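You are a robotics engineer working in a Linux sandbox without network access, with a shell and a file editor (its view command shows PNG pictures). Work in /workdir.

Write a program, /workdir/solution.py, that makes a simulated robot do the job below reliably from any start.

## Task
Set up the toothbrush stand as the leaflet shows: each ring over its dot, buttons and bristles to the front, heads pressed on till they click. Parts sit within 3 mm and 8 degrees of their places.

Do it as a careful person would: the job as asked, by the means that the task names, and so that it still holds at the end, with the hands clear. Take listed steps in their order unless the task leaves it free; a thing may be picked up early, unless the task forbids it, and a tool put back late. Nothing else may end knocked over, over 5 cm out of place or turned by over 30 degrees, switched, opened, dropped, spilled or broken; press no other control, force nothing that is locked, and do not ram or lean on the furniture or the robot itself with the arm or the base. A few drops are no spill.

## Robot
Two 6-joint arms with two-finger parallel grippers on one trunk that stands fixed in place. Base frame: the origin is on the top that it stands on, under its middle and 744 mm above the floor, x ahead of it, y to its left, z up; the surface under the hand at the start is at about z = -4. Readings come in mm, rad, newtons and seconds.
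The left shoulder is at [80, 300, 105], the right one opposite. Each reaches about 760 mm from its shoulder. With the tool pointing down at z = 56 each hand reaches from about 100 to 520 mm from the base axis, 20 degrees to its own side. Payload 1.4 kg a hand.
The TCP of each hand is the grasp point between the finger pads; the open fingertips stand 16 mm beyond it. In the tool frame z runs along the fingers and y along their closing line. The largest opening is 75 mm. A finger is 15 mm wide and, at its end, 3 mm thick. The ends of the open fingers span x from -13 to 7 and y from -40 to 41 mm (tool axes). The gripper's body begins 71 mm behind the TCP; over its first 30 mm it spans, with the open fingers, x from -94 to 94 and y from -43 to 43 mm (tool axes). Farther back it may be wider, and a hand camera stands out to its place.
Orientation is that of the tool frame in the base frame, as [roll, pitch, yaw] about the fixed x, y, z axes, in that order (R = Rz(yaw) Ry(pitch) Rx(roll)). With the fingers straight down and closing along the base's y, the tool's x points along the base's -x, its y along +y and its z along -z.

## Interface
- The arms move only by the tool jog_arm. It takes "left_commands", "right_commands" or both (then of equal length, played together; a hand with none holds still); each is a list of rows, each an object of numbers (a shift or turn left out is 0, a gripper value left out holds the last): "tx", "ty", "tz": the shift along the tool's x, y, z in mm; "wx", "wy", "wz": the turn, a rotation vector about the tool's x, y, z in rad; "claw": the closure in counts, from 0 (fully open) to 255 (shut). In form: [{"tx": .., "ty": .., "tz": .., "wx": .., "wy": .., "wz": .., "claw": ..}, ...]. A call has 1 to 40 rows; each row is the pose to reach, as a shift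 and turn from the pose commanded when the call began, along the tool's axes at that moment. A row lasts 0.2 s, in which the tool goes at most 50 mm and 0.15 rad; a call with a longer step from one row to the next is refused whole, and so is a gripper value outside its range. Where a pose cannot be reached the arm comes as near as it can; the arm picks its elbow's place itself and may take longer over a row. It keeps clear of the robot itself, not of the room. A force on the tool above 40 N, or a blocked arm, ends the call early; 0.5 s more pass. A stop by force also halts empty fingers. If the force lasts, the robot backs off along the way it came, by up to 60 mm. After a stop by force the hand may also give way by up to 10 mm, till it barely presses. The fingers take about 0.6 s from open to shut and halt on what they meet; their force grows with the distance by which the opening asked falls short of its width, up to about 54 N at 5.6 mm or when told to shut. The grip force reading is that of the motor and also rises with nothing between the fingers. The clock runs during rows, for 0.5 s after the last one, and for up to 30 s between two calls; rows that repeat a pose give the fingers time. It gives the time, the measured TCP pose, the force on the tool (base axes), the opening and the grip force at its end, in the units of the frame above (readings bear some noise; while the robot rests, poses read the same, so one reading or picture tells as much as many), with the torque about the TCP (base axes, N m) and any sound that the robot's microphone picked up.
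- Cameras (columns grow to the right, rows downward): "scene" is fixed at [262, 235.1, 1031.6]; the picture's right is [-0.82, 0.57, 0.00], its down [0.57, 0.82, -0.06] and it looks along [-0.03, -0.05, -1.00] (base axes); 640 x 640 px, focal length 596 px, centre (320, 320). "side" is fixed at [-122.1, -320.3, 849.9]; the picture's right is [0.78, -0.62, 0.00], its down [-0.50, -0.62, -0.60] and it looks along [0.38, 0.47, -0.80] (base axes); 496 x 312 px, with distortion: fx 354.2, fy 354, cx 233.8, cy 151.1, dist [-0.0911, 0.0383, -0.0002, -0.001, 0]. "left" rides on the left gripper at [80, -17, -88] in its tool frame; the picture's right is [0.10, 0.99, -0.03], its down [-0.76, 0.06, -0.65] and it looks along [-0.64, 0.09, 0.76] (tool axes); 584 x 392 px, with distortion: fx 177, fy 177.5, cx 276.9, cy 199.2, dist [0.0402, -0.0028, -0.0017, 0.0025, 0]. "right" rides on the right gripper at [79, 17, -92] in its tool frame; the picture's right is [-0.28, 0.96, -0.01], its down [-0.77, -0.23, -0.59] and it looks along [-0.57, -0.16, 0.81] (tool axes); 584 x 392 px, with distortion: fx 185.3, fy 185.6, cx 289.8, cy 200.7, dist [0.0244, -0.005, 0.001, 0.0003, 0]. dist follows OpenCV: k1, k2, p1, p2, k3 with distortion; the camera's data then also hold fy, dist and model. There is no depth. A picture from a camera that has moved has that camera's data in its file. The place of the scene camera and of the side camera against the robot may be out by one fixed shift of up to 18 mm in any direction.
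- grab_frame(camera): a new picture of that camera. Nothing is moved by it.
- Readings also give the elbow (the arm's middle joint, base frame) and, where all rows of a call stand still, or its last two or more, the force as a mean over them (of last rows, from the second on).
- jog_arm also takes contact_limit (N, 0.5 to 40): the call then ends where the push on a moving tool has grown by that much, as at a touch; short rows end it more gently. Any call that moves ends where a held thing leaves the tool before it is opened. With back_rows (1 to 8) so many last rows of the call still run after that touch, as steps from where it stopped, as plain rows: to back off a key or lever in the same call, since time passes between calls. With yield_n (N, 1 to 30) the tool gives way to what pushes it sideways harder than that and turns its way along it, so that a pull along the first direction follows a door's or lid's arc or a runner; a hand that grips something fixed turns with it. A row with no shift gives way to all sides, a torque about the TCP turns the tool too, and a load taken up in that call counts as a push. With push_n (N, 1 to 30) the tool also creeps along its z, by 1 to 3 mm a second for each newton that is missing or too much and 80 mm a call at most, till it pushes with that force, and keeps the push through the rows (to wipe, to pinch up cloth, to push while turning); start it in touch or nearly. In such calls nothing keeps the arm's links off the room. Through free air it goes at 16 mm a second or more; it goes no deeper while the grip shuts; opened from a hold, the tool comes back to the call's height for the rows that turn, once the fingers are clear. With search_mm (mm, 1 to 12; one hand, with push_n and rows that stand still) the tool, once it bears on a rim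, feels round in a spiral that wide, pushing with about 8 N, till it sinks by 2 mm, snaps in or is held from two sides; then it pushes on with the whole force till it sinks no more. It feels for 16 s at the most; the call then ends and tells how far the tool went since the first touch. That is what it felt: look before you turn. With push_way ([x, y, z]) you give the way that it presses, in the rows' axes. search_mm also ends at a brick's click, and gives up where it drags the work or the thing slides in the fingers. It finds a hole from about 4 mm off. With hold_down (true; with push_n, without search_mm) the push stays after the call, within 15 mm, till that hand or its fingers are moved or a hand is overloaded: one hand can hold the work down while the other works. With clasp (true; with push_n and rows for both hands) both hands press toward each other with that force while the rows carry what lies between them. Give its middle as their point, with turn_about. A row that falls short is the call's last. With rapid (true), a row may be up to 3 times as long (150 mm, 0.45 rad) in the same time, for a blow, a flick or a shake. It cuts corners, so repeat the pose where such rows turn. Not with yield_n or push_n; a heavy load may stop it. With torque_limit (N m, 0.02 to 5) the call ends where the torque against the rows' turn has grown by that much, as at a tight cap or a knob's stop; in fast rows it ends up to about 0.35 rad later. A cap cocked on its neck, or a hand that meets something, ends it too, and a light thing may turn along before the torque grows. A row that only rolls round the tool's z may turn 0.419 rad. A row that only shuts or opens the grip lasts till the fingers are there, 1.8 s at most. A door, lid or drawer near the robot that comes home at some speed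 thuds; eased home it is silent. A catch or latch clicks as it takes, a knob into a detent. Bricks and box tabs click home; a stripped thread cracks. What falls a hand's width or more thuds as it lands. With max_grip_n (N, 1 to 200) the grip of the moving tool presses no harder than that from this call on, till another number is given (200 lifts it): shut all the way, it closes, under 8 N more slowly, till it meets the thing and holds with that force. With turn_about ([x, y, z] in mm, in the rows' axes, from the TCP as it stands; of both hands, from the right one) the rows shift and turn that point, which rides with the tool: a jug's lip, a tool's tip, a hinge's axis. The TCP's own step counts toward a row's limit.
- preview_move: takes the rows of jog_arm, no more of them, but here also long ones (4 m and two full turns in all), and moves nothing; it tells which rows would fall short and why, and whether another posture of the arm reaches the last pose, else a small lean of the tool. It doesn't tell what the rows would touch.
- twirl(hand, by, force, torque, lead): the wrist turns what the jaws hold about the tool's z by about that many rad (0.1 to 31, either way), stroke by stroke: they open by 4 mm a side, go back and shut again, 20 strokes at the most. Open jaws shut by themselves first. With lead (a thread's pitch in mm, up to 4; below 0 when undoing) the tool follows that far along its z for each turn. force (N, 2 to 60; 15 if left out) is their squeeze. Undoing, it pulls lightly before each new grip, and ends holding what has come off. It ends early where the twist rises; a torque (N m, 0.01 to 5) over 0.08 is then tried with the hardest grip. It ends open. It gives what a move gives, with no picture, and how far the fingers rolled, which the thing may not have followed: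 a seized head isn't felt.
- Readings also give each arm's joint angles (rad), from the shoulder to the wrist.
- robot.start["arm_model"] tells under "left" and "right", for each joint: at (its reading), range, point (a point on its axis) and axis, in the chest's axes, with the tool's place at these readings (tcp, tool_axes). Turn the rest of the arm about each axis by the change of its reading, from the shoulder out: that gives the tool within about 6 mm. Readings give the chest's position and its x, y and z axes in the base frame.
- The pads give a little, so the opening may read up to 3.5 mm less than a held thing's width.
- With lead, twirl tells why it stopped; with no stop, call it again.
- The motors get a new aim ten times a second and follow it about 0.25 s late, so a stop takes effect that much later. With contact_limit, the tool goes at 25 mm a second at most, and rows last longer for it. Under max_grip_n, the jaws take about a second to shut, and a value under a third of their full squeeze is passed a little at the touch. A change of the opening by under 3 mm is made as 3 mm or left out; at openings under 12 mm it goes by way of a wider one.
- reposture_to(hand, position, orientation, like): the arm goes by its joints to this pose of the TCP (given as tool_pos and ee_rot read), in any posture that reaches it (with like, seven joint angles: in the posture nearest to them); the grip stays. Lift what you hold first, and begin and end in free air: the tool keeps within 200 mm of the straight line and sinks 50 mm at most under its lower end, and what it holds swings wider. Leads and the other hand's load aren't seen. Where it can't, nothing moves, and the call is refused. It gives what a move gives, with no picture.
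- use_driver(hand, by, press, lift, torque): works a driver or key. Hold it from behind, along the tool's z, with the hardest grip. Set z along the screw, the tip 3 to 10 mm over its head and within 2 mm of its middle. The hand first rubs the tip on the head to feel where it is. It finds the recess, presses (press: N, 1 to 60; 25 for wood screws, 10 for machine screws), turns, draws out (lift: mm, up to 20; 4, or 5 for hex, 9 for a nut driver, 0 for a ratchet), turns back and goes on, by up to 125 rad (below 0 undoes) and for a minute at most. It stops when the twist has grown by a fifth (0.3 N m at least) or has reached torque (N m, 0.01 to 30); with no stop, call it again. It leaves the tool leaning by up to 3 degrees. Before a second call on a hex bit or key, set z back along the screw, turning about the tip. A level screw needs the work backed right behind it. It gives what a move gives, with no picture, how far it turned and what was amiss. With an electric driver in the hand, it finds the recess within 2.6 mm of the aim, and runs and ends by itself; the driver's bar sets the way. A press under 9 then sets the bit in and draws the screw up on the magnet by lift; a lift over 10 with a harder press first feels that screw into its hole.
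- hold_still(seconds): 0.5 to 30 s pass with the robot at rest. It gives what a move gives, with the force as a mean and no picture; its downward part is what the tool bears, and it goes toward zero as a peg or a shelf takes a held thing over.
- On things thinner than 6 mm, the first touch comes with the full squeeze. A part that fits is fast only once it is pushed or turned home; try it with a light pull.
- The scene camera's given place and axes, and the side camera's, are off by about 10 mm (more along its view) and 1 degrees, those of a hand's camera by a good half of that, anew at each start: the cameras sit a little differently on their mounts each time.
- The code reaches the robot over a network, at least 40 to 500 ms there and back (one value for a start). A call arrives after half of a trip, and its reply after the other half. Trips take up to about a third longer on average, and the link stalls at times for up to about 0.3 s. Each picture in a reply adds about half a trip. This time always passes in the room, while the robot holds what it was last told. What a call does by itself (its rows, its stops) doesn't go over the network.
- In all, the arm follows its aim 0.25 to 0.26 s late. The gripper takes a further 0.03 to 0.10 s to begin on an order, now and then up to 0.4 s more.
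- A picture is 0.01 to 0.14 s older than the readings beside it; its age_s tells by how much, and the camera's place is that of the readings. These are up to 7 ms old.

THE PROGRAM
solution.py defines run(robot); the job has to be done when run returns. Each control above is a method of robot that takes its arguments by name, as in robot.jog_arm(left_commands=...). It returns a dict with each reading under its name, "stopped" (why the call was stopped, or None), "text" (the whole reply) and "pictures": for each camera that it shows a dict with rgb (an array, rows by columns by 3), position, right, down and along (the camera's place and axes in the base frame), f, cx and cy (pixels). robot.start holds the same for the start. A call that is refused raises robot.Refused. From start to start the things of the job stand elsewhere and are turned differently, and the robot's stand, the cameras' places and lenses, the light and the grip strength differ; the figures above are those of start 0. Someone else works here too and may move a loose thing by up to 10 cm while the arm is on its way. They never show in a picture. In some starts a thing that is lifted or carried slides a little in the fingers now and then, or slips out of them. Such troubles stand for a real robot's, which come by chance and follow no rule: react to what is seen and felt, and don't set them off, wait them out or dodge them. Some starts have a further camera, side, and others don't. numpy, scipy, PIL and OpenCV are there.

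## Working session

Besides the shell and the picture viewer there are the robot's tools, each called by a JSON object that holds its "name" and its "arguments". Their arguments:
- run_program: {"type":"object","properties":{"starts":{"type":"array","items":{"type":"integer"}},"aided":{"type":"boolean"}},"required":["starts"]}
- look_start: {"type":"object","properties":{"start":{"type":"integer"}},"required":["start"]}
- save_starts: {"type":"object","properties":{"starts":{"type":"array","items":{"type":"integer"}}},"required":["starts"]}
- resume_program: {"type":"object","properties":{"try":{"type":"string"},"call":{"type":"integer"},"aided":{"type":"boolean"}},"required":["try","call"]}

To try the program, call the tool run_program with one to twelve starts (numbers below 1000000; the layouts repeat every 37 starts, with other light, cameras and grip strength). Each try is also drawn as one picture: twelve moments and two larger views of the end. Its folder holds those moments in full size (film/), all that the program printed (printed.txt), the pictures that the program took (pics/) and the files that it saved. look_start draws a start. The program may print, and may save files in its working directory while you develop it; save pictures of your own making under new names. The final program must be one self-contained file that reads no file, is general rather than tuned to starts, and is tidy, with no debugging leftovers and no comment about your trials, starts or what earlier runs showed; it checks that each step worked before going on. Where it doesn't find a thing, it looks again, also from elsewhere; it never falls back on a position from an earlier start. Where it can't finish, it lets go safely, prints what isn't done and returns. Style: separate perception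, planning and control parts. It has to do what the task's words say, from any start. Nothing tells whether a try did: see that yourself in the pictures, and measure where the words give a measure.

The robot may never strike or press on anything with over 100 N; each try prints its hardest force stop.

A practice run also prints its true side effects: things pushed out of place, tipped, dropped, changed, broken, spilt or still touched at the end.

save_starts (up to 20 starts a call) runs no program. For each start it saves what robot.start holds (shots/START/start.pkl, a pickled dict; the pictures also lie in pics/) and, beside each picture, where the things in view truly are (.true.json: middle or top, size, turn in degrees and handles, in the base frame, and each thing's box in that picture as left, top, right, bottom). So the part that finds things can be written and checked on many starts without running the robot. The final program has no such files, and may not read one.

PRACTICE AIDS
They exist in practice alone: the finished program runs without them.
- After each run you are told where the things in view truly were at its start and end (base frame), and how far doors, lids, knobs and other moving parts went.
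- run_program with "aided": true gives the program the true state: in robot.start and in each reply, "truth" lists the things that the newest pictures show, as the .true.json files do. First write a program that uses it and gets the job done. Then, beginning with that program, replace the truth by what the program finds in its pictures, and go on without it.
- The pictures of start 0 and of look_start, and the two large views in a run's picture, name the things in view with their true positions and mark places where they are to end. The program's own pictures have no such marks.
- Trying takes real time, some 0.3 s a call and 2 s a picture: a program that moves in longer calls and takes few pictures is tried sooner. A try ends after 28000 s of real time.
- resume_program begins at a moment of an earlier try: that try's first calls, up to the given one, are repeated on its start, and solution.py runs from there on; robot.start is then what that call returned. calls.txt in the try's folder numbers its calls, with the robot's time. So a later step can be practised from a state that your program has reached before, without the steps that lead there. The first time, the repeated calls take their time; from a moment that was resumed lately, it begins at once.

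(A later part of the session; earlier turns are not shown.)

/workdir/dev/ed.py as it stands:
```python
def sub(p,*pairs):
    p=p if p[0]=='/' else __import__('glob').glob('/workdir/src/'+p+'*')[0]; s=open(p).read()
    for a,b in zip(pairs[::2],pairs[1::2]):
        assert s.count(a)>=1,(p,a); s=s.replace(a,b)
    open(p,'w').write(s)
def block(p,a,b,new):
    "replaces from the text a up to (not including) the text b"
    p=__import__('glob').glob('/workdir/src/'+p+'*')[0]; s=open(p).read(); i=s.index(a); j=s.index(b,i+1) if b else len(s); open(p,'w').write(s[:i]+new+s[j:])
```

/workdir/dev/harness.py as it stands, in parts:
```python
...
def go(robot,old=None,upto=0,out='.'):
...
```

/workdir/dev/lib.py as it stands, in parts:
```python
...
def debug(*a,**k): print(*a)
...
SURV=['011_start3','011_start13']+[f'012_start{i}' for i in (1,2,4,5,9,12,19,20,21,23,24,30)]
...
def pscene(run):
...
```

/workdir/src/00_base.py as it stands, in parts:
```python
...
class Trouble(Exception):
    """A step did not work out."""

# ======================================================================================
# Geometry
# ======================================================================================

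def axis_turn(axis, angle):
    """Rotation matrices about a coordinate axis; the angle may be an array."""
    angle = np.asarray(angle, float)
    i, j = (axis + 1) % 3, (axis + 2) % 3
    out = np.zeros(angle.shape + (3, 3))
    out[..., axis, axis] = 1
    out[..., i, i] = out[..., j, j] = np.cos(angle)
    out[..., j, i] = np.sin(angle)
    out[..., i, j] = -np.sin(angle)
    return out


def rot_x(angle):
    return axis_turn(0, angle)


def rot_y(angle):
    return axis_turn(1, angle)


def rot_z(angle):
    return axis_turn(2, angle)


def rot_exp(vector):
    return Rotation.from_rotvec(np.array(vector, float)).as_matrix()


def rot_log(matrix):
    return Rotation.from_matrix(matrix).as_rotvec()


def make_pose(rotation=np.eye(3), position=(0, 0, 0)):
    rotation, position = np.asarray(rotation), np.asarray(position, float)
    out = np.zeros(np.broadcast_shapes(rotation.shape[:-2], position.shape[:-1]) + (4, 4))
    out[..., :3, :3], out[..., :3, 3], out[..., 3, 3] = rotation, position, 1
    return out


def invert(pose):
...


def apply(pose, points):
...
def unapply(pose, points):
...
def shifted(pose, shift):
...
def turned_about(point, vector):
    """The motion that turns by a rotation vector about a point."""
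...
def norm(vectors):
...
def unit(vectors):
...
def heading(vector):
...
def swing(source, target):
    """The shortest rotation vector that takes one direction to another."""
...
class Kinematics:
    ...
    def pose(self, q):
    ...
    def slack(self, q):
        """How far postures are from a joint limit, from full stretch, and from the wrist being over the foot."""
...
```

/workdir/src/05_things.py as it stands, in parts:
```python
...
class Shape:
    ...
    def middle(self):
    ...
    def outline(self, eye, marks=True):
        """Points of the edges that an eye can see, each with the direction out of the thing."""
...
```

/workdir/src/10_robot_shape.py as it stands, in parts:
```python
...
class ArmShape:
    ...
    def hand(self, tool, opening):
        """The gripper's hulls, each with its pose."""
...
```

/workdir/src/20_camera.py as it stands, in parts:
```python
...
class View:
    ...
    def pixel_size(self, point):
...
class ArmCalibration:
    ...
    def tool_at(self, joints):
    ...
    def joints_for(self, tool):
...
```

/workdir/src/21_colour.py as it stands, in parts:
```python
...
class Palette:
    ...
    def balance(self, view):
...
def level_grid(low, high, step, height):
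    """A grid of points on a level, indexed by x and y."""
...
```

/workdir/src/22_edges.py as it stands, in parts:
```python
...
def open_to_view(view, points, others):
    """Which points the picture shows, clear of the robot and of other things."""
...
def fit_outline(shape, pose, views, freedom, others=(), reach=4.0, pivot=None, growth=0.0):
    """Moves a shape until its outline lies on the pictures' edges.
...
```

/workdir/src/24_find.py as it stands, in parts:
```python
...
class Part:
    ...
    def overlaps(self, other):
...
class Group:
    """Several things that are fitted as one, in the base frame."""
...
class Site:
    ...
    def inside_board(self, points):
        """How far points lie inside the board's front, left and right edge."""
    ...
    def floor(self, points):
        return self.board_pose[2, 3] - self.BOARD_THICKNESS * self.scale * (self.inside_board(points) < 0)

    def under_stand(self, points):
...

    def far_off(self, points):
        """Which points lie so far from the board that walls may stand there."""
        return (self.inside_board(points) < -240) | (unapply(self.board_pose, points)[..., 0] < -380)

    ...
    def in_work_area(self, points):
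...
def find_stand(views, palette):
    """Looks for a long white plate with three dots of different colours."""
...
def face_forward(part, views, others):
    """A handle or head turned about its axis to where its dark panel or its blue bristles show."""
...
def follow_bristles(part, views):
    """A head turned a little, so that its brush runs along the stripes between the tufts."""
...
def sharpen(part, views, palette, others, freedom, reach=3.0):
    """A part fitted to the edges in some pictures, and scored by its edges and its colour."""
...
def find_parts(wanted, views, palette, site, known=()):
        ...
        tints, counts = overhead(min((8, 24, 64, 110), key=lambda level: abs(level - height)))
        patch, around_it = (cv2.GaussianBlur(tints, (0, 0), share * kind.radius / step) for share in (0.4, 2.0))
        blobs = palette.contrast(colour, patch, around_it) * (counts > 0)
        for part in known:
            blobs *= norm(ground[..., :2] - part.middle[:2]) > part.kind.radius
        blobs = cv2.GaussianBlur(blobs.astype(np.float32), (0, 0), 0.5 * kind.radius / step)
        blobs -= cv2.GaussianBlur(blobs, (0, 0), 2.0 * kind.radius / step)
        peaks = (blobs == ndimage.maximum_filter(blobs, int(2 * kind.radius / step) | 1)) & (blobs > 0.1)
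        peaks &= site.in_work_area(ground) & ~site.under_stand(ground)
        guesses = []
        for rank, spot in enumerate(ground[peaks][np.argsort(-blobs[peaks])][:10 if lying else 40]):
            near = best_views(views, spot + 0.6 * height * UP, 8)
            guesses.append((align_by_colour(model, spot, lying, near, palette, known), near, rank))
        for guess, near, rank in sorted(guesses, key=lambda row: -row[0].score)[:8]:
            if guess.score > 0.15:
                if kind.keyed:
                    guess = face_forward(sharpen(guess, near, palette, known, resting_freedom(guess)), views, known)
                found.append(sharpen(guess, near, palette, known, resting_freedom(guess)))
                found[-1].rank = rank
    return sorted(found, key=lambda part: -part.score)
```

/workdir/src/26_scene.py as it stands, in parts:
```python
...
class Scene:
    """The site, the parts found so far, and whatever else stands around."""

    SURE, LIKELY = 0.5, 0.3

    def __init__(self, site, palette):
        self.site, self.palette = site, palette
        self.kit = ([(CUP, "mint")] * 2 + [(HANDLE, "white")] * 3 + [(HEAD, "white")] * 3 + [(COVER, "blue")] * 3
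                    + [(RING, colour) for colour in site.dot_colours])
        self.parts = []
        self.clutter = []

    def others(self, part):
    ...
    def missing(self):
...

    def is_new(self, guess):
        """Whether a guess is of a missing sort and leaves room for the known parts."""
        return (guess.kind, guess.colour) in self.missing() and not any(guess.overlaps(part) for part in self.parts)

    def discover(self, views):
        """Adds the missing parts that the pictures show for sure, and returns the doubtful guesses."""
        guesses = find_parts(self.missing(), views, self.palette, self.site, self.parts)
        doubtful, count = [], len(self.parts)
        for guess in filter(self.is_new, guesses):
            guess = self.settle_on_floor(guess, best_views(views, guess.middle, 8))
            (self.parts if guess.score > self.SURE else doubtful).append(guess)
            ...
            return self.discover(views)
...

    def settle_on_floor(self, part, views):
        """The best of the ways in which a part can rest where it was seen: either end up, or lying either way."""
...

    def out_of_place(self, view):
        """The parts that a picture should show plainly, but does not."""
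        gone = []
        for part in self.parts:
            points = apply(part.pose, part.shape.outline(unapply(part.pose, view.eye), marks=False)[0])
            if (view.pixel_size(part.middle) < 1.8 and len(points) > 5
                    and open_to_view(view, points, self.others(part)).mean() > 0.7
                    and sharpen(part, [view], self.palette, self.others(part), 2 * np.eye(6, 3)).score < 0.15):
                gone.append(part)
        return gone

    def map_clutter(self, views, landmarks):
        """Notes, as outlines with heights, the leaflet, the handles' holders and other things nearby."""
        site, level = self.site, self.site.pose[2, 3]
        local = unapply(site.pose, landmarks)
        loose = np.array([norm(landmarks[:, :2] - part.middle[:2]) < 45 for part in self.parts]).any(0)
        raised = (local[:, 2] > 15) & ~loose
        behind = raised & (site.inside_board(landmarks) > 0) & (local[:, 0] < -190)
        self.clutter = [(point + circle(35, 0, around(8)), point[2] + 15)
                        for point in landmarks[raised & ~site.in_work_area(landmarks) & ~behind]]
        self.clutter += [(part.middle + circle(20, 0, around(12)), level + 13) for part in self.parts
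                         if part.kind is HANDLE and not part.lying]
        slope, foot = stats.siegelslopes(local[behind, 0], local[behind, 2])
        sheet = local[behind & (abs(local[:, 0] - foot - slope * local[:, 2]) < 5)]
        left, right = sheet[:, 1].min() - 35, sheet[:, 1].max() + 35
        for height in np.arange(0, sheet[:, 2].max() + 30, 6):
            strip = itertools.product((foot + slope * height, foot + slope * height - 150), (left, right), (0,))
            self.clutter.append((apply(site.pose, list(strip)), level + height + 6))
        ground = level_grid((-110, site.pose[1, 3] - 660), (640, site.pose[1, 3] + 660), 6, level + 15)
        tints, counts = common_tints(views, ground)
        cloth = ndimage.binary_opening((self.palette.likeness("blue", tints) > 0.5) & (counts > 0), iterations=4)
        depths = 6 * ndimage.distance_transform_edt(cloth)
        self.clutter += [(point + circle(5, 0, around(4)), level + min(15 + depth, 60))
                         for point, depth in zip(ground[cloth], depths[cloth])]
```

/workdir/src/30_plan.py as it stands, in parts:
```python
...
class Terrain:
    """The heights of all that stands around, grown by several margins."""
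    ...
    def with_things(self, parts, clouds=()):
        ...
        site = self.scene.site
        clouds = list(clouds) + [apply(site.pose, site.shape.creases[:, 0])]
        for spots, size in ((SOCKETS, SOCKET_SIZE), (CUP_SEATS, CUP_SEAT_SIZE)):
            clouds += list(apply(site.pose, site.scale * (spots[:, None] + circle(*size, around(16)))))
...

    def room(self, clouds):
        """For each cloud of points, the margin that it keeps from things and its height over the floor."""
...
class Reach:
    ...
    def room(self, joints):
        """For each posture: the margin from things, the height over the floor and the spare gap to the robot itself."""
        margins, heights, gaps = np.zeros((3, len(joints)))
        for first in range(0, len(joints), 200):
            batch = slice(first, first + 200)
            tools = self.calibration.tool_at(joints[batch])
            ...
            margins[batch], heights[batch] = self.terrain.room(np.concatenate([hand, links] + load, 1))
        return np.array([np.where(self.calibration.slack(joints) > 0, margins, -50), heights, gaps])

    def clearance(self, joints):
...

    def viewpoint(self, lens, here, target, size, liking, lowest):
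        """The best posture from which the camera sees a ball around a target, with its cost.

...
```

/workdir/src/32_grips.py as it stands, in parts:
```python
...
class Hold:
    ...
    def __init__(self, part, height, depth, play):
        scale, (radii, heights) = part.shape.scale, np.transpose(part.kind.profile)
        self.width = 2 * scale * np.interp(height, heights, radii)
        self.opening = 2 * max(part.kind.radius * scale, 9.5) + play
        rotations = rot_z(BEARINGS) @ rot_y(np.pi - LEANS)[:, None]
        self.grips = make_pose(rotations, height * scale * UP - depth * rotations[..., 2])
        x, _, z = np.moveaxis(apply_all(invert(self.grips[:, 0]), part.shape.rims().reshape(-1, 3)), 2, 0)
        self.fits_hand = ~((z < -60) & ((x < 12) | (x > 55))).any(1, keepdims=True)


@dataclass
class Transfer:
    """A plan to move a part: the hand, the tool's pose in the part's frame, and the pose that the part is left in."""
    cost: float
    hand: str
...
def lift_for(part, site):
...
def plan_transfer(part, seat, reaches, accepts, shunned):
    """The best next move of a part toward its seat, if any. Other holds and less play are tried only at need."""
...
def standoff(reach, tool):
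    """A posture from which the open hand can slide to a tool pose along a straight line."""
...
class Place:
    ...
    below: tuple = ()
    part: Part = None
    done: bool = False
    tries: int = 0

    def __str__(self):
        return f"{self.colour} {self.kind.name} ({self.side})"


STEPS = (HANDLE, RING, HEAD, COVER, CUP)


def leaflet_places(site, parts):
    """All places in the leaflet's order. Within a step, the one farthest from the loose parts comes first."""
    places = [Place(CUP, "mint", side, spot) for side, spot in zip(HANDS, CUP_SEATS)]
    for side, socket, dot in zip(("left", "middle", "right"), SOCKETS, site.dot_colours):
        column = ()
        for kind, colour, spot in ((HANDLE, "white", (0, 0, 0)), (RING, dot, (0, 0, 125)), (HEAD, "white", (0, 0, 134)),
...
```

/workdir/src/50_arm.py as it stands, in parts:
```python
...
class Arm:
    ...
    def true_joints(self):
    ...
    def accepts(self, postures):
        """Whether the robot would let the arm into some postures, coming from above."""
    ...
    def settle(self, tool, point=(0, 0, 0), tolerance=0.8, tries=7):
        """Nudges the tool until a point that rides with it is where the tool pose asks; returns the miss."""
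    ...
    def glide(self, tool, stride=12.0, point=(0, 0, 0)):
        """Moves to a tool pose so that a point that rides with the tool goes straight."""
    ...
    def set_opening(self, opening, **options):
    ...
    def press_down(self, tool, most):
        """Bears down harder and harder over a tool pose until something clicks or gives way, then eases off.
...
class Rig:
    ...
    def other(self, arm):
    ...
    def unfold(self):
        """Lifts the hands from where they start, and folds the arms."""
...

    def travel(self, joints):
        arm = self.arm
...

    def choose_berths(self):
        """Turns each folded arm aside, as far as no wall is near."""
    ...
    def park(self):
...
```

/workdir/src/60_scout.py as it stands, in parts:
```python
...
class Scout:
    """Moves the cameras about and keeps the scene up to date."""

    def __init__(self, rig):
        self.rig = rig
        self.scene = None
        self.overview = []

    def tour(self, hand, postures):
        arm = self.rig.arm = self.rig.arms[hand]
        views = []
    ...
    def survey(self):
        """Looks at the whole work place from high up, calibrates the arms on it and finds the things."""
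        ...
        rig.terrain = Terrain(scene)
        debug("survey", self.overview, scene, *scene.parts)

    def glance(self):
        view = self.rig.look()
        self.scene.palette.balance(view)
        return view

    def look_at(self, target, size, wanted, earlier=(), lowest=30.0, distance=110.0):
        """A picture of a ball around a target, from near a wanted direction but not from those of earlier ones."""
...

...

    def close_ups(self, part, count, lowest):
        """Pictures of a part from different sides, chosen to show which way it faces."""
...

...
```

```bash
cd /workdir/dev && python3 - <<'E'
from ed import *
sub('32','''        self.width = 2 * scale * np.interp(height, heights, radii)
''','''        self.point, self.width = height * scale * UP, 2 * scale * np.interp(height, heights, radii)
''','make_pose(rotations, height * scale * UP - depth * rotations[..., 2])','make_pose(rotations, self.point - depth * rotations[..., 2])')
sub('24','''        return self.board_pose[2, 3] - self.BOARD_THICKNESS * self.scale * (self.inside_board(points) < 0)
''','''        """The height of what a thing would rest on at some points: the table, the board or the stand's plate."""
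        rise = np.select([self.under_stand(points), self.inside_board(points) < 0], [PLATE_TOP, -self.BOARD_THICKNESS])
        return self.board_pose[2, 3] + self.scale * rise
''','''        peaks &= site.in_work_area(ground) & ~site.under_stand(ground)
''','''        peaks &= site.in_work_area(ground) & ~site.looks_like(colour, ground)
''','''    def far_off(self, points):''','''    def looks_like(self, colour, points):
        """Which points lie where the stand itself has a colour."""
        if colour in self.dot_colours:
            return norm((points - self.spot(DOTS[self.dot_colours.index(colour)])[:3, 3])[..., :2]) < DOT_RADIUS
        return self.under_stand(points) & (colour == "white")

    def far_off(self, points):''','''        for rank, spot in enumerate(ground[peaks][np.argsort(-blobs[peaks])][:10 if lying else 40]):''','''        for spot in ground[peaks][np.argsort(-blobs[peaks])][:10 if lying else 40]:''',
'near, palette, known), near, rank))','near, palette, known), near))','for guess, near, rank in sorted','for guess, near in sorted','''                found[-1].rank = rank
''','')
sub('30','''        clouds = list(clouds) + [apply(site.pose, site.shape.creases[:, 0])]
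''','''        clouds = list(clouds) + [apply(site.pose, site.shape.creases[:, 0] - 4 * UP)]
''')
sub('26','''        self.parts = []
        self.clutter = []
''','''        self.parts, self.refuted, self.clutter = [], [], []
''')
block('26','    def is_new(self','    def discover(','''    def on_stand(self, without=None):
        return [part for part in self.others(without) if self.site.under_stand(part.middle)]

    def forget(self, part):
        self.parts.remove(part)
        self.refuted.append(part)

    def is_new(self, guess):
        """Whether a guess is of a missing sort, leaves room for the known parts, and has not twice proved wrong."""
        errors = sum(old.kind is guess.kind and norm(old.middle - guess.middle) < 10 for old in self.refuted)
        return ((guess.kind, guess.colour) in self.missing() and errors < 2
                and not self.site.looks_like(guess.colour, guess.middle)
                and not any(guess.overlaps(part) for part in self.parts))

''')
block('26','    def out_of_place(','    def map_clutter(','''    def out_of_place(self, view):
        """The parts that a picture should show plainly, but does not."""
        gone = []
        for part in self.parts:
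            points = apply(part.pose, part.shape.outline(unapply(part.pose, view.eye), marks=False)[0])
            if (view.pixel_size(part.middle) < 1.8 and len(points) > 5
                    and open_to_view(view, points, self.others(part)).mean() > 0.6
                    and sharpen(part, [view], self.palette, self.others(part), 2 * np.eye(6, 3)).score < self.FAINT):
                gone.append(part)
        return gone

    def fit_at_seat(self, part, seat, views):
        """The best fit of a part that is in its seat, or stuck at some height over it."""
        others, freedom = self.others(part), np.diag([1, 1, 1.5, 0.005, 0.005, 0.2 * part.kind.keyed])
        home = replace(part, pose=make_pose(rot_z(heading(part.pose[:3, 0])), seat[:3, 3]))
        if part.kind is HANDLE:
            home = face_forward(home, views, others)
        fits = [sharpen(replace(home, pose=shifted(home.pose, rise * UP)), views, self.palette, others, freedom)
                for rise in (0, 9, 18)]
        best = max(fits, key=lambda fit: fit.score + 0.07 * (fit is fits[0]))
        return follow_bristles(best, views) if part.kind is HEAD else best

    def fit_stand(self, views, pivot, held=None, doubt=1.3):
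        """Fits the stand with all that is on it; the pose of the fit is its motion."""
        return fit_outline(Group(self.site, self.on_stand(held)), np.eye(4), views,
                           np.diag([doubt, doubt, 1.3, 0.003, 0.003, doubt / 400]), [held] * bool(held), 2 + doubt, pivot)

    def move_stand(self, pose):
        """Takes the stand, with all that is on it, to a new place on the board."""
        level = make_pose(rot_z(heading(pose[:3, 0])), np.r_[pose[:2, 3], self.site.pose[2, 3]])
        motion = level @ invert(self.site.pose)
        for thing in self.on_stand() + [self.site]:
            thing.pose = motion @ thing.pose

''')
sub('26','SURE, LIKELY = 0.5, 0.3','SURE, LIKELY, FAINT = 0.5, 0.3, 0.2')
sub('60','''        self.overview = []

''','''        self.overview = []
        self.suspects, self.cleared, self.lost = [], [], []

''','''        debug("survey", self.overview, scene, *scene.parts)
''','''        debug("survey", self.overview, scene, *scene.parts)
        rig.choose_berths()
''','''        self.scene.palette.balance(view)
        return view
''','''        self.scene.palette.balance(view)
        self.rig.track_held()
        return view
''','earlier=(), lowest=30.0, distance=110.0):','earlier, distance=110.0):','target, size, liking, lowest)','target, size, liking, self.LOWEST)',
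'''    """Moves the cameras about and keeps the scene up to date."""
''','''    """Moves the cameras about and keeps the scene up to date."""

    LOWEST = 90.0
''')
sub('50','''    def travel(self, joints):''','''    def track_held(self):
        if self.held:
            self.held.pose = self.arm.tool @ invert(self.grip)

    def travel(self, joints):''')
block('60','    def close_ups(',None,'''    def look_around(self, target, size, wanted, count, earlier=(), distance=110.0):
        views = []
        for _ in range(count):
            views.append(self.look_at(target, size, wanted, [*earlier, *views], distance))
        return views

    def close_ups(self, part, earlier=()):
        """Two pictures of a part from different sides, chosen to show which way it faces."""
        target, size, wanted = part.middle, part.shape.middle[2] + 8, UP
        if part.kind is HANDLE:
            target, size, wanted = apply(part.pose, 95 * UP), 55, unit(part.pose[:3, 0] * [1, 1, 0] + 0.6 * UP)
        elif part.kind is HEAD:
            target, size = apply(part.pose, 50 * UP), 32
        return self.look_around(target, size, wanted, 2, earlier)

    def examine(self, part, fit):
        """Fits a part to close-ups, with more of them in doubt. A part that they do not show counts as lost."""
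        views = []
        for needed in (self.scene.SURE - 0.05, self.scene.LIKELY):
            views += self.close_ups(part, views)
            debug("examine", views, self.scene, part)
            fresh = fit(views)
            debug("   found", fresh)
            if fresh.score > needed:
                return fresh
        self.lose(part)
        raise Trouble(f"the {part} is not where it should be")

    def study(self, part):
        """Looks closely at a loose part."""
        def fit(views):
            found = self.scene.settle_on_floor(part, views)
            return follow_bristles(found, views) if part.kind is HEAD else found

        fresh = self.examine(part, fit)
        shift = part.middle - fresh.middle
        part.pose, part.score = shifted(fresh.pose, 0.3 * shift * (norm(shift) < 3)), fresh.score

    def inspect(self, part, seat):
        """Looks closely at a part that was put in a seat; returns how high it sits, and how far it is turned."""
        fresh = self.examine(part, lambda views: self.scene.fit_at_seat(part, seat, views))
        error = invert(seat) @ fresh.pose
        part.pose = fresh.pose
        return error[2, 3], heading(error[:3, 0]) * part.kind.keyed

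    def lose(self, part):
        self.scene.forget(part)
        self.lost.append(part)

    def watch(self):
        """Checks, from where the hand is, that no loose part has been moved."""
        view = self.glance()
        debug("watch", [view], self.scene)
        self.suspects = [part for part in self.scene.out_of_place(view) if part not in self.cleared + self.scene.on_stand()]
        if self.suspects:
            raise Trouble(f"the {self.suspects[0]} seems to have been moved")

    def catch_up(self):
        """Looks after the parts that seem to have moved, and for those that were lost."""
        while self.suspects:
            self.cleared.append(self.suspects.pop())
            with contextlib.suppress(Trouble):
                self.study(self.cleared[-1])
        while self.lost:
            part = self.lost.pop()
            self.search((part.kind, part.colour), part.middle, 250)

    def search(self, sort, near, radius):
        """Looks ever farther around a point, until no part of some sort is missing."""
        scene, site, views = self.scene, self.scene.site, []
        offsets = level_grid((-960, -960), (961, 961), 160, 0).reshape(-1, 3)
        spots = near + np.array(sorted(offsets[norm(offsets) < radius], key=norm))
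        spots[:, 2] = site.floor(spots) + 10
        spots = spots[site.in_work_area(spots) & (spots[:, 0] > -60) & (spots[:, 0] < 620)]
        for spot in [*spots[:1], *spots]:
            if sort not in scene.missing():
                return
            with contextlib.suppress(Trouble):
                views = views[-6:] + self.look_around(spot, 70, UP, 2, views[-2:], 190)
                debug("search", views, scene, str(sort[1]), spot.round())
                for guess in filter(scene.is_new, scene.discover(views)):
                    scene.parts.append(guess)
                    with contextlib.suppress(Trouble):
                        self.study(guess)
                    self.lost = [part for part in self.lost if part is not guess]
                debug("   last", scene.parts[-1])

    def locate_stand(self):
        """Finds out whether the stand has moved."""
        scene, site = self.scene, self.scene.site
        views = self.look_around(site.spot(40 * UP)[:3, 3], 100, UP, 4, distance=260)
        debug("stand", views, scene)
        fit = scene.fit_stand(views, site.pose[:3, 3], doubt=5)
        found = find_stand(views, scene.palette) if fit.support < 0.5 else None
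        if found:
            scene.move_stand(found.pose)
            fit = scene.fit_stand(views, site.pose[:3, 3], doubt=5)
        debug("   stand", fit.support, (fit.pose @ site.pose - site.pose)[:3, 3])
        if fit.support >= 0.5:
            scene.move_stand(fit.pose @ site.pose)
        self.rig.terrain = Terrain(scene)
''')
open('../src/65_porter.py','w').write('''

# ======================================================================================
# Control: moving parts
# ======================================================================================

class Porter:
    """Takes parts, carries them and sets them down."""

    NUDGES = ((0, 0), (2.5, 0), (-2.5, 0), (1, 2.3), (1, -2.3), (5, 0), (-2, 2.3), (-2, -2.3), (-5, 0))
    JAM = 4.5

    def __init__(self, rig, scout):
        self.rig, self.scout, self.scene = rig, scout, scout.scene
        self.hold = self.origin = self.lift = None

    def is_holding(self):
        return -8 < self.rig.arm.opening - self.hold.width < 3.5

    def take(self, part, transfer):
        """Grips a part and lifts it clear."""
        rig, arm = self.rig, self.rig.use(transfer.hand)
        self.hold, tool = transfer.hold, part.pose @ transfer.grip
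        if arm.opening > self.hold.opening + 3:
            arm.set_opening(self.hold.opening)
        rig.travel(standoff(rig.reach(arm, opening=self.hold.opening), tool))
        arm.set_opening(self.hold.opening)
        self.scout.watch()
        arm.glide(shifted(tool, 2 * UP))
        miss = arm.settle(tool, (0, 0, 12))
        debug("at grip", [self.scout.glance()], self.scene, part, miss, arm.force)
        if miss > 5:
            raise Trouble(f"the fingers do not get to the {part}")
        arm.set_opening(-1, max_grip_n=HANDLINGS[part.kind].squeeze)
        debug("gripped", arm.opening, self.hold.width, arm.force)
        if not self.is_holding():
            self.let_go()
            self.scout.lose(part)
            raise Trouble(f"the fingers missed the {part}")
        rig.held, rig.grip = part, self.hold.squared(invert(part.pose) @ arm.tool)
        self.origin, self.lift = part.pose, lift_for(part, self.scene.site)
        arm.glide(shifted(arm.tool, self.lift * UP))
        debug("lifted", [self.scout.glance()], self.scene, part)

    def hover(self, goal, plunge):
        """Carries the held part to above a goal, and returns a picture from there."""
        rig = self.rig
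        rig.travel(rig.arm.calibration.joints_for(shifted(goal @ rig.grip, (plunge + HOVER) * UP)))
        view = self.scout.glance()
        debug("hover", [view], self.scene, rig.held, rig.arm.opening)
        if not self.is_holding():
            raise Trouble(f"the {rig.held} has slipped")
        return view

    def lower(self, goal, heights):
        """Lowers the held part through some heights over a goal; returns whether it kept up."""
        arm, foot = self.rig.arm, invert(self.rig.grip)[:3, 3]
        for height in heights:
            arm.glide(shifted(goal @ self.rig.grip, height * UP), 6, foot)
            debug("   lower", height, apply(arm.tool, foot) - goal[:3, 3] - height * UP, arm.force)
            if apply(arm.tool, foot)[2] > goal[2, 3] + height + self.JAM:
                return False
        return True

    def insert(self, goal, plunge, view, entry=0.0):
        """Lowers the held part to a goal. Where it meets an edge, it is lifted and tried again a little aside.

        Returns the tool pose in which it went in.
        """
        arm, grip = self.rig.arm, self.rig.grip
        for nudge in self.NUDGES:
            aim = shifted(goal, rot_z(heading(goal[:3, 3] - view.eye))[:, :2] @ nudge)
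            mouth = shifted(aim, entry * self.scene.site.pose[:3, 0])
            arm.glide(shifted(mouth @ grip, (plunge + 6) * UP))
            arm.settle(shifted(mouth @ grip, (plunge + 2.5) * UP), invert(grip)[:3, 3])
            if self.lower(mouth, [plunge - depth for depth in (2, 11) if depth < plunge]) and self.lower(aim, [-0.5]):
                return aim @ grip
            debug("jam", [self.scout.glance()], self.scene, self.rig.held)
            arm.glide(shifted(mouth @ grip, (plunge + 6) * UP))
        raise Trouble(f"the {self.rig.held} does not go down")

    def set_down(self, pose, plunge=0.0):
        self.insert(pose, plunge, self.hover(pose, plunge))
        self.let_go()

    def seat(self, goal, push):
        """Puts the held part in its seat, as the hand's camera sees it from above; a head is then pressed on."""
        part, handling = self.rig.held, HANDLINGS[self.rig.held.kind]
        view = self.hover(goal, handling.plunge)
        foot = part.pose[:3, 3]
        fit = self.scene.fit_stand([replace_doubt(view)], foot, part)
        debug("   target", fit.support, fit.seen, apply(fit.pose, foot) - foot)
        if fit.support < 0.4 and not self.scout.stand_is_fresh:
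            raise Trouble("the stand seems to have been moved")
        loose = SNAP_TRAVEL * (part.kind is HEAD)
        goal = shifted(goal, (apply(fit.pose, foot) - foot) * (fit.support >= 0.4) + loose * UP)
        tool = self.insert(goal, handling.plunge - loose, view, handling.entry)
        debug("down", [self.scout.glance()], self.scene, part)
        if part.kind is HEAD:
            self.rig.arm.press_down(tool, push)
        self.let_go()

    def let_go(self):
        """Opens the fingers and draws the hand back."""
        rig, arm = self.rig, self.rig.arm
        rig.track_held()
        rig.held = None
        arm.set_opening(self.hold.opening)
        self.draw_back()

    def draw_back(self):
        arm, reach = self.rig.arm, self.rig.reach(self.rig.arm)
        if reach.clearance(arm.true_joints[None])[0] < 16:
            arm.glide(arm.calibration.tool_at(standoff(reach, arm.tool)))

    def put_back(self):
        """Returns the held part to where it was taken."""
        self.set_down(self.origin, self.lift - HOVER)
''')
E
grep -n "doubt" ../src/*.py
```

```text
../src/20_camera.py:21:        self.doubt = 0.6
../src/22_edges.py:78:            slopes[:, size + 2 + 2 * k:size + 4 + 2 * k] = across * view.doubt / pixel
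../src/26_scene.py:42:        """Adds the missing parts that the pictures show for sure, and returns the doubtful guesses."""
../src/26_scene.py:44:        doubtful, count = [], len(self.parts)
../src/26_scene.py:47:            (self.parts if guess.score > self.SURE else doubtful).append(guess)
../src/26_scene.py:50:        return [guess for guess in doubtful if guess.score > self.LIKELY]
../src/26_scene.py:113:    def fit_stand(self, views, pivot, held=None, doubt=1.3):
../src/26_scene.py:116:                           np.diag([doubt, doubt, 1.3, 0.003, 0.003, doubt / 400]), [held] * bool(held), 2 + doubt, pivot)
../src/60_scout.py:34:            view.doubt = 0.25
../src/60_scout.py:63:        doubtful = scene.discover(self.overview)
../src/60_scout.py:65:        for thing in self.overview + scene.parts + doubtful:
../src/60_scout.py:70:        scene.parts += filter(scene.is_new, doubtful)
../src/60_scout.py:116:        """Fits a part to close-ups, with more of them in doubt. A part that they do not show counts as lost."""
../src/60_scout.py:192:        fit = scene.fit_stand(views, site.pose[:3, 3], doubt=5)
../src/60_scout.py:196:            fit = scene.fit_stand(views, site.pose[:3, 3], doubt=5)
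../src/65_porter.py:91:        fit = self.scene.fit_stand([replace_doubt(view)], foot, part)
```

```bash
cd /workdir/dev && python3 - <<'E'
from ed import *
sub('65','[replace_doubt(view)]','[view]','''        view = self.scout.glance()
        debug("hover"''','''        view = self.scout.glance()
        view.doubt = 0.05
        debug("hover"''','not self.scout.stand_is_fresh','self.scene.site not in self.scout.cleared')
open('../src/65_porter.py','a').write('''
    def abandon(self):
        """Lowers the held part where it is, as far as there is room, and lets go."""
        arm = self.rig.arm
        poses = shifted(arm.tool, -np.arange(0, 300, 3)[:, None] * UP)
        free = np.logical_and.accumulate(self.rig.reach(arm).clearance(arm.calibration.joints_for(poses[1:])) > 0)
        with contextlib.suppress(Trouble):
            arm.glide(poses[free.sum()])
        with contextlib.suppress(Trouble):
            self.let_go()
''')
sub('30','''        margins, heights, gaps = np.zeros((3, len(joints)))
''','''        margins, heights, gaps = np.zeros((3, len(joints)))
        in_reach, joints = self.calibration.slack(joints) > 0, np.nan_to_num(joints)
''','np.where(self.calibration.slack(joints) > 0, margins, -50)','np.where(in_reach, margins, -50)')
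sub('32','''    part: Part = None
''','','''        self.fits_hand = ~((z < -60) & ((x < 12) | (x > 55))).any(1, keepdims=True)
''','''        self.fits_hand = ~((z < -60) & ((x < 12) | (x > 55))).any(1, keepdims=True)

    def squared(self, grip):
        """What a grip becomes as the pads close and centre the part between them."""
        grip = turned_about(self.point, swing(grip[:3, 1], grip[:3, 1] * [1, 1, 0])) @ grip
        return shifted(grip, unapply(grip, self.point)[1] * grip[:3, 1])
''','''        return f"{self.colour} {self.kind.name} ({self.side})"
''','''        return f"{self.colour} {self.kind.name} ({self.side})"

    def takes(self, part):
        return (part.kind, part.colour) == (self.kind, self.colour)

    def occupant(self, scene):
        """The part that was last known to be in this place or right over it."""
        seat = scene.site.spot(self.spot)
        return next((part for part in scene.parts if self.takes(part) and not part.lying
                     and norm(unapply(seat, part.pose[:3, 3]) / [12, 12, 50]) < 1), None)
''')
open('../src/70_job.py','w').write('''

# ======================================================================================
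# Control: the job
# ======================================================================================

class Job:
    """Brings the parts to their places, step by step."""

    ROUNDS, TRIES_A_ROUND = 3, 4

    def __init__(self, rig, scout):
        self.rig, self.scout, self.scene = rig, scout, scout.scene
        self.porter = Porter(rig, scout)
        self.places = leaflet_places(self.scene.site, self.scene.parts)
        self.shunned = []

    def plan(self, part, place):
        rig = self.rig
        reaches = {hand: rig.reach(arm, part) for hand, arm in rig.arms.items()}
        return plan_transfer(part, self.scene.site.spot(place.spot), reaches,
                             lambda hand, postures: rig.use(hand).accepts(postures), self.shunned)

    def loose_parts(self, place):
        seated = [other.occupant(self.scene) for other in self.places]
        return [part for part in self.scene.parts if place.takes(part) and part not in seated]

    def choose(self, place):
        """The loose part that is the easiest to bring to a place."""
        if not self.loose_parts(place):
            self.scout.search((place.kind, place.colour), self.scene.site.pose[:3, 3], 800)
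        if not self.loose_parts(place):
            place.tries += self.TRIES_A_ROUND
            raise Trouble("the part is not in sight")
        return min(self.loose_parts(place), key=lambda part: getattr(self.plan(part, place), "cost", np.inf))

    def verify(self, place, part):
        """Whether a part is down in its place and, if it can still be turned, faces the front."""
        seat = self.scene.site.spot(place.spot)
        rise, turn = self.scout.inspect(part, seat)
        debug("verify", str(place), rise, np.degrees(turn))
        if rise > 4:
            return False
        part.pose = seat @ make_pose(rot_z(turn))
        return part.kind is not HANDLE or abs(turn) < np.radians(4 if place.tries < 6 else 6.5)

    def advance(self, place):
        """Checks what is in a place, or brings a part one move nearer to being right there."""
        part = place.occupant(self.scene)
        if part is None:
            part = self.choose(place)
            self.scout.study(part)
        elif self.verify(place, part):
            place.done, self.scout.cleared = True, []
            return
        transfer = self.plan(part, place)
        if transfer is None:
            place.tries += 1
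            raise Trouble("the part cannot be gripped where it is")
        debug("plan", str(place), transfer.hand, transfer.cost, transfer.to_seat)
        self.porter.take(part, transfer)
        if transfer.to_seat:
            self.porter.seat(transfer.goal, min(33 + 3 * place.tries, 48))
        else:
            self.porter.set_down(transfer.goal)

    def recover(self, place):
        """Frees the hand after a step went wrong, and finds out what has changed."""
        self.rig.track_held()
        part, porter = self.rig.held, self.porter
        if part is None:
            porter.draw_back()
        elif not porter.is_holding():
            if part is not place.occupant(self.scene):
                self.scout.lose(part)
            porter.let_go()
        elif norm(part.pose[:3, 3] - self.scene.site.spot(place.spot)[:3, 3]) < HANDLINGS[part.kind].plunge - 4:
            porter.let_go()
        else:
            porter.put_back()
            self.scout.locate_stand()
        self.scout.catch_up()

    def attempt(self, place):
        """Tries to advance a place, and to recover where that goes wrong."""
        place.tries += 1
        for step in (self.advance, self.recover, self.recover, self.recover):
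            try:
                return step(place)
            except Trouble as trouble:
                print(f"{place}: {trouble}")
                self.shunned.append(self.rig.arm.tool)
        if self.rig.held:
            self.porter.abandon()

    def work(self):
        for kind, rounds in itertools.product(STEPS, range(1, self.ROUNDS + 1)):
            for place in self.places:
                while (place.kind is kind and not place.done and place.tries < rounds * self.TRIES_A_ROUND
                       and all(other.done for other in place.below)):
                    self.attempt(place)

    def review(self):
        """Looks at the whole stand once more; the topmost parts that do not show count as not done."""
        views = self.scout.look_around(self.scene.site.spot(130 * UP)[:3, 3], 110, UP, 3, distance=240)
        debug("review", views, self.scene)
        amiss = [part for view in views for part in self.scene.out_of_place(view)]
        for place in self.places:
            if place.kind in (COVER, CUP) and place.occupant(self.scene) in amiss:
                debug("amiss", str(place))
                place.done = False

    def finish(self):
        """Does the job, and returns the places that are not done."""
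        self.work()
        with contextlib.suppress(Trouble):
            self.review()
        self.work()
        return [place for place in self.places if not place.done]


def run(robot):
    rig = Rig(robot)
    scout = Scout(rig)
    try:
        rig.unfold()
        scout.survey()
    except Trouble as trouble:
        print(f"Nothing is done: {trouble}.")
        return
    left_over = Job(rig, scout).finish()
    with contextlib.suppress(Trouble):
        rig.park()
    print("Not done: " + ", ".join(map(str, left_over)) + "." if left_over else "The toothbrush stand is set up.")
''')
sub('60','''        self.rig.terrain = Terrain(scene)
''','''        self.rig.terrain = Terrain(scene)
        self.cleared.append(site)
''')
E
grep -n "cleared.append(site)" ../src/60_scout.py; python3 -m pyflakes ../src/70_job.py 2>&1 | head -3
cat > t46.py <<'E'
from harness import *
lib.debug=lambda *a:None
class A: pass
for r in SURV[int(sys.argv[1])::2]:
    t0=time.time(); V,cal,sh,S,T=pscene(r); o=''; free=list(S.parts)
    rig=Rig.__new__(Rig); rig.arms={}; rig.held=None; rig.terrain=Terrain(S); rig.berths={h:READY for h in HANDS}; rig.park=lambda:None
    for h in HANDS:
        a=rig.arms[h]=Arm.__new__(Arm); a.hand=h; a.calibration=cal[h]; a.shape=sh[h]; a.reading={h+'_gripper_width':30}
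    rig.choose_berths(); o=str([rig.berths[h][0].round(1).item() for h in HANDS])
    def plan(p,pl):
        RR={h:rig.reach(a,p) for h,a in rig.arms.items()}
        return plan_transfer(p,S.site.spot(pl.spot),RR,lambda h,q:RR[h].room(np.array(q))[2].min()>-17,[])
    for pl in leaflet_places(S.site,S.parts):
        best=[(plan(p,pl),p) for p in free if pl.takes(p)]
        x,p=min(best,key=lambda a:a[0].cost if a[0] else np.inf); o+=' |'+p.kind.name[:2]
        for _ in range(4):
            if not x: o+=f' NONE{p.middle.round()}'; break
            o+=' %s%.0f'%(x.hand[0].upper(),x.cost)
            if x.to_seat: break
            p.pose=x.goal; o+=f' rest{p.middle.round()}'+'LY'*bool(p.lying); x=plan(p,pl)
        free.remove(p); p.pose=S.site.spot(pl.spot)
    print(r[-2:],o,'%.0fs'%(time.time()-t0),flush=True)
E
(python3 t46.py 0 > /tmp/a0 2>&1 & python3 t46.py 1 > /tmp/a1 2>&1; wait); cat /tmp/a0 /tmp/a1 | cut -c1-260
```

```text
201:        self.cleared.append(site)
python3.13: No module named pyflakes
t3 [1.0, -0.3] |ha L1 |ha L1 |ha L1 |ri L3 |ri L3 |ri L3 |he R3 |he R2 |he R1 |co L1 |co R2 |co R2 |cu R1 |cu L8 rest[185. 580.  23.]LY L1 12s
t1 [1.3, -0.0] |ha L1 |ha L1 |ha L1 |ri L2 |ri L4 |ri L2 |he L2 |he L2 |he R2 |co L1 |co L2 |co R2 |cu L1 |cu L1 8s
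t4 [1.3, -0.6] |ha L1 |ha L1 |ha L1 |ri L2 |ri L3 |ri L2 |he R2 |he R2 |he R2 |co R2 |co R1 |co R2 |cu L1 |cu R1 8s
t9 [1.3, -0.3] |ha L1 |ha L1 |ha L1 |ri L2 |ri L2 |ri L2 |he R2 |he R2 |he R1 |co L2 |co R1 |co R1 |cu L1 |cu L1 8s
19 [1.3, -0.6] |ha L1 |ha L1 |ha L1 |ri L3 |ri L3 |ri L3 |he R2 |he R3 |he R1 |co R2 |co R2 |co R4 |cu L1 |cu R1 10s
21 [1.3, -1.3] |ha L1 |ha L1 |ha L1 |ri L3 |ri L3 |ri L3 |he R2 |he R1 |he R1 |co R2 |co R1 |co R1 |cu L1 |cu R1 8s
24 [1.3, -1.3] |ha R2 |ha L2 |ha L4 |ri R3 |ri R3 |ri R3 |he R2 |he R2 |he R6 |co R1 |co R1 |co R5 rest[ 335. -440.   19.] R1 |cu R1 |cu R1 9s
13 [1.3, -1.3] |ha R1 |ha R1 |ha R1 |ri R2 |ri R3 |ri R2 |he R1 |he R1 |he R1 |co R2 |co R5 rest[ 230. -110.   13.] R1 |co R5 rest[ 380. -245.   11.]LY R2 |cu R1 |cu R1 13s
t2 [1.0, -0.6] |ha L1 |ha L2 |ha L2 |ri L3 |ri L3 |ri L2 |he R2 |he R2 |he R1 |co L1 |co R1 |co R1 |cu L1 |cu R1 8s
t5 [1.0, -0.3] |ha L1 |ha L2 |ha L4 |ri L3 |ri L3 |ri L2 |he R2 |he R3 |he R1 |co L2 |co R2 |co R2 |cu R1 |cu L1 10s
12 [1.3, -0.3] |ha L1 |ha L1 |ha L1 |ri L2 |ri L3 |ri L6 rest[335. 385.   7.] L3 |he L1 |he L2 |he R1 |co L1 |co L2 |co L6 rest[215. -80.  16.] L1 |cu L1 |cu L1 11s
20 [1.3, -1.3] |ha R1 |ha R2 |ha R2 |ri R3 |ri R3 |ri R3 |he R1 |he R1 |he R2 |co R1 |co R1 |co R1 |cu R1 |cu R1 7s
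23 [1.3, -1.3] |ha R1 |ha R2 |ha R2 |ri R2 |ri R2 |ri R2 |he R1 |he R2 |he R2 |co R1 |co R1 |co R3 |cu R1 |cu R1 7s
30 [1.3, -1.3] |ha L2 |ha L2 |ha L2 |ri L3 |ri L3 |ri L2 |he R1 |he R1 |he R1 |co R1 |co R1 |co R5 rest[ 365. -290.   20.]LY R1 |cu L1 |cu R1 15s
```

```bash
cd /workdir && ls runs/018_start2 runs/018_start2/film | head -40; du -sh runs/018_start2/*; df -h /workdir | tail -1; cat solution.py; cat dev/trace.py
```

```text
runs/018_start2:
calls.pkl
calls.txt
film
film.png
log.txt
pics
printed.txt
snaps.pkl
solution.py

runs/018_start2/film:
00_0s.png
01_40s.png
02_69s.png
03_113s.png
04_147s.png
05_240s.png
06_302s.png
07_440s.png
08_550s.png
09_759s.png
10_888s.png
11_1042s.png
98M	runs/018_start2/calls.pkl
12K	runs/018_start2/calls.txt
2.7M	runs/018_start2/film
1.2M	runs/018_start2/film.png
16K	runs/018_start2/log.txt
43M	runs/018_start2/pics
4.0K	runs/018_start2/printed.txt
98M	runs/018_start2/snaps.pkl
4.0K	runs/018_start2/solution.py
/dev/vda        252G  3.9G   78G   5% /
import sys; sys.path.insert(0,'/workdir/dev')
import harness
def run(robot): harness.go(robot)
"prints when things moved (aided runs): trace.py run [first last]"
from harness import *
it=stream(f'/workdir/runs/{sys.argv[1]}/calls.pkl'); s=next(it); known=[]; a,b=(map(int,sys.argv[2:4]) if len(sys.argv)>2 else (0,0)); last=s
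for i,(n,k,r) in enumerate(it,1):
    if 'left_tool_pos' in r: last=r
    h='left' if 'left_commands' in k or 'left' in k.values() else 'right'; tcp=np.array(last[h+'_tool_pos']); out=''; T=[t for t in r.get('truth') or [] if 'yaw' in t]; free=list(known); new=[]
    for t in T:
        m=[o for o in free if o['name']==t['name'] and norm(np.subtract(o['centre'],t['centre']))<(0.5 if a<=i<=b else 2.5) and abs(wrap(np.radians(o['yaw']-t['yaw'])))<.1]
        if m: free.remove(m[0])
        else: new.append(t)
    for t in new:
        m=[o for o in free if o['name']==t['name']]; cnt=sum(o['name']==t['name'] for o in known)
        if not m or (i<80 and cnt<{'handle':3,'head':3,'cover':3,'cup':2,'ring':1,'stand':1}.get(t['name'].split()[-1],9)): known.append(dict(t)); continue
        o=min(m,key=lambda o:norm(np.subtract(o['centre'],t['centre'])))
        if a<=i<=b or norm(tcp-t['centre'])>45: out+=f" | {t['name'].split()[-1]} {np.int_(o['centre'])}->{np.int_(t['centre'])} y{o['yaw']:.0f}->{t['yaw']:.0f} t{t['tilt']}"
        o.update(t)
    if out or a<=i<=b: print(i,n[:4],h[0],len(k.get(h+'_commands',[])),last['t'],tcp.round(1),last[h+'_wrist_force'],last[h+'_gripper_width'],out,r.get('heard') or '',r.get('stopped') or '')
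```

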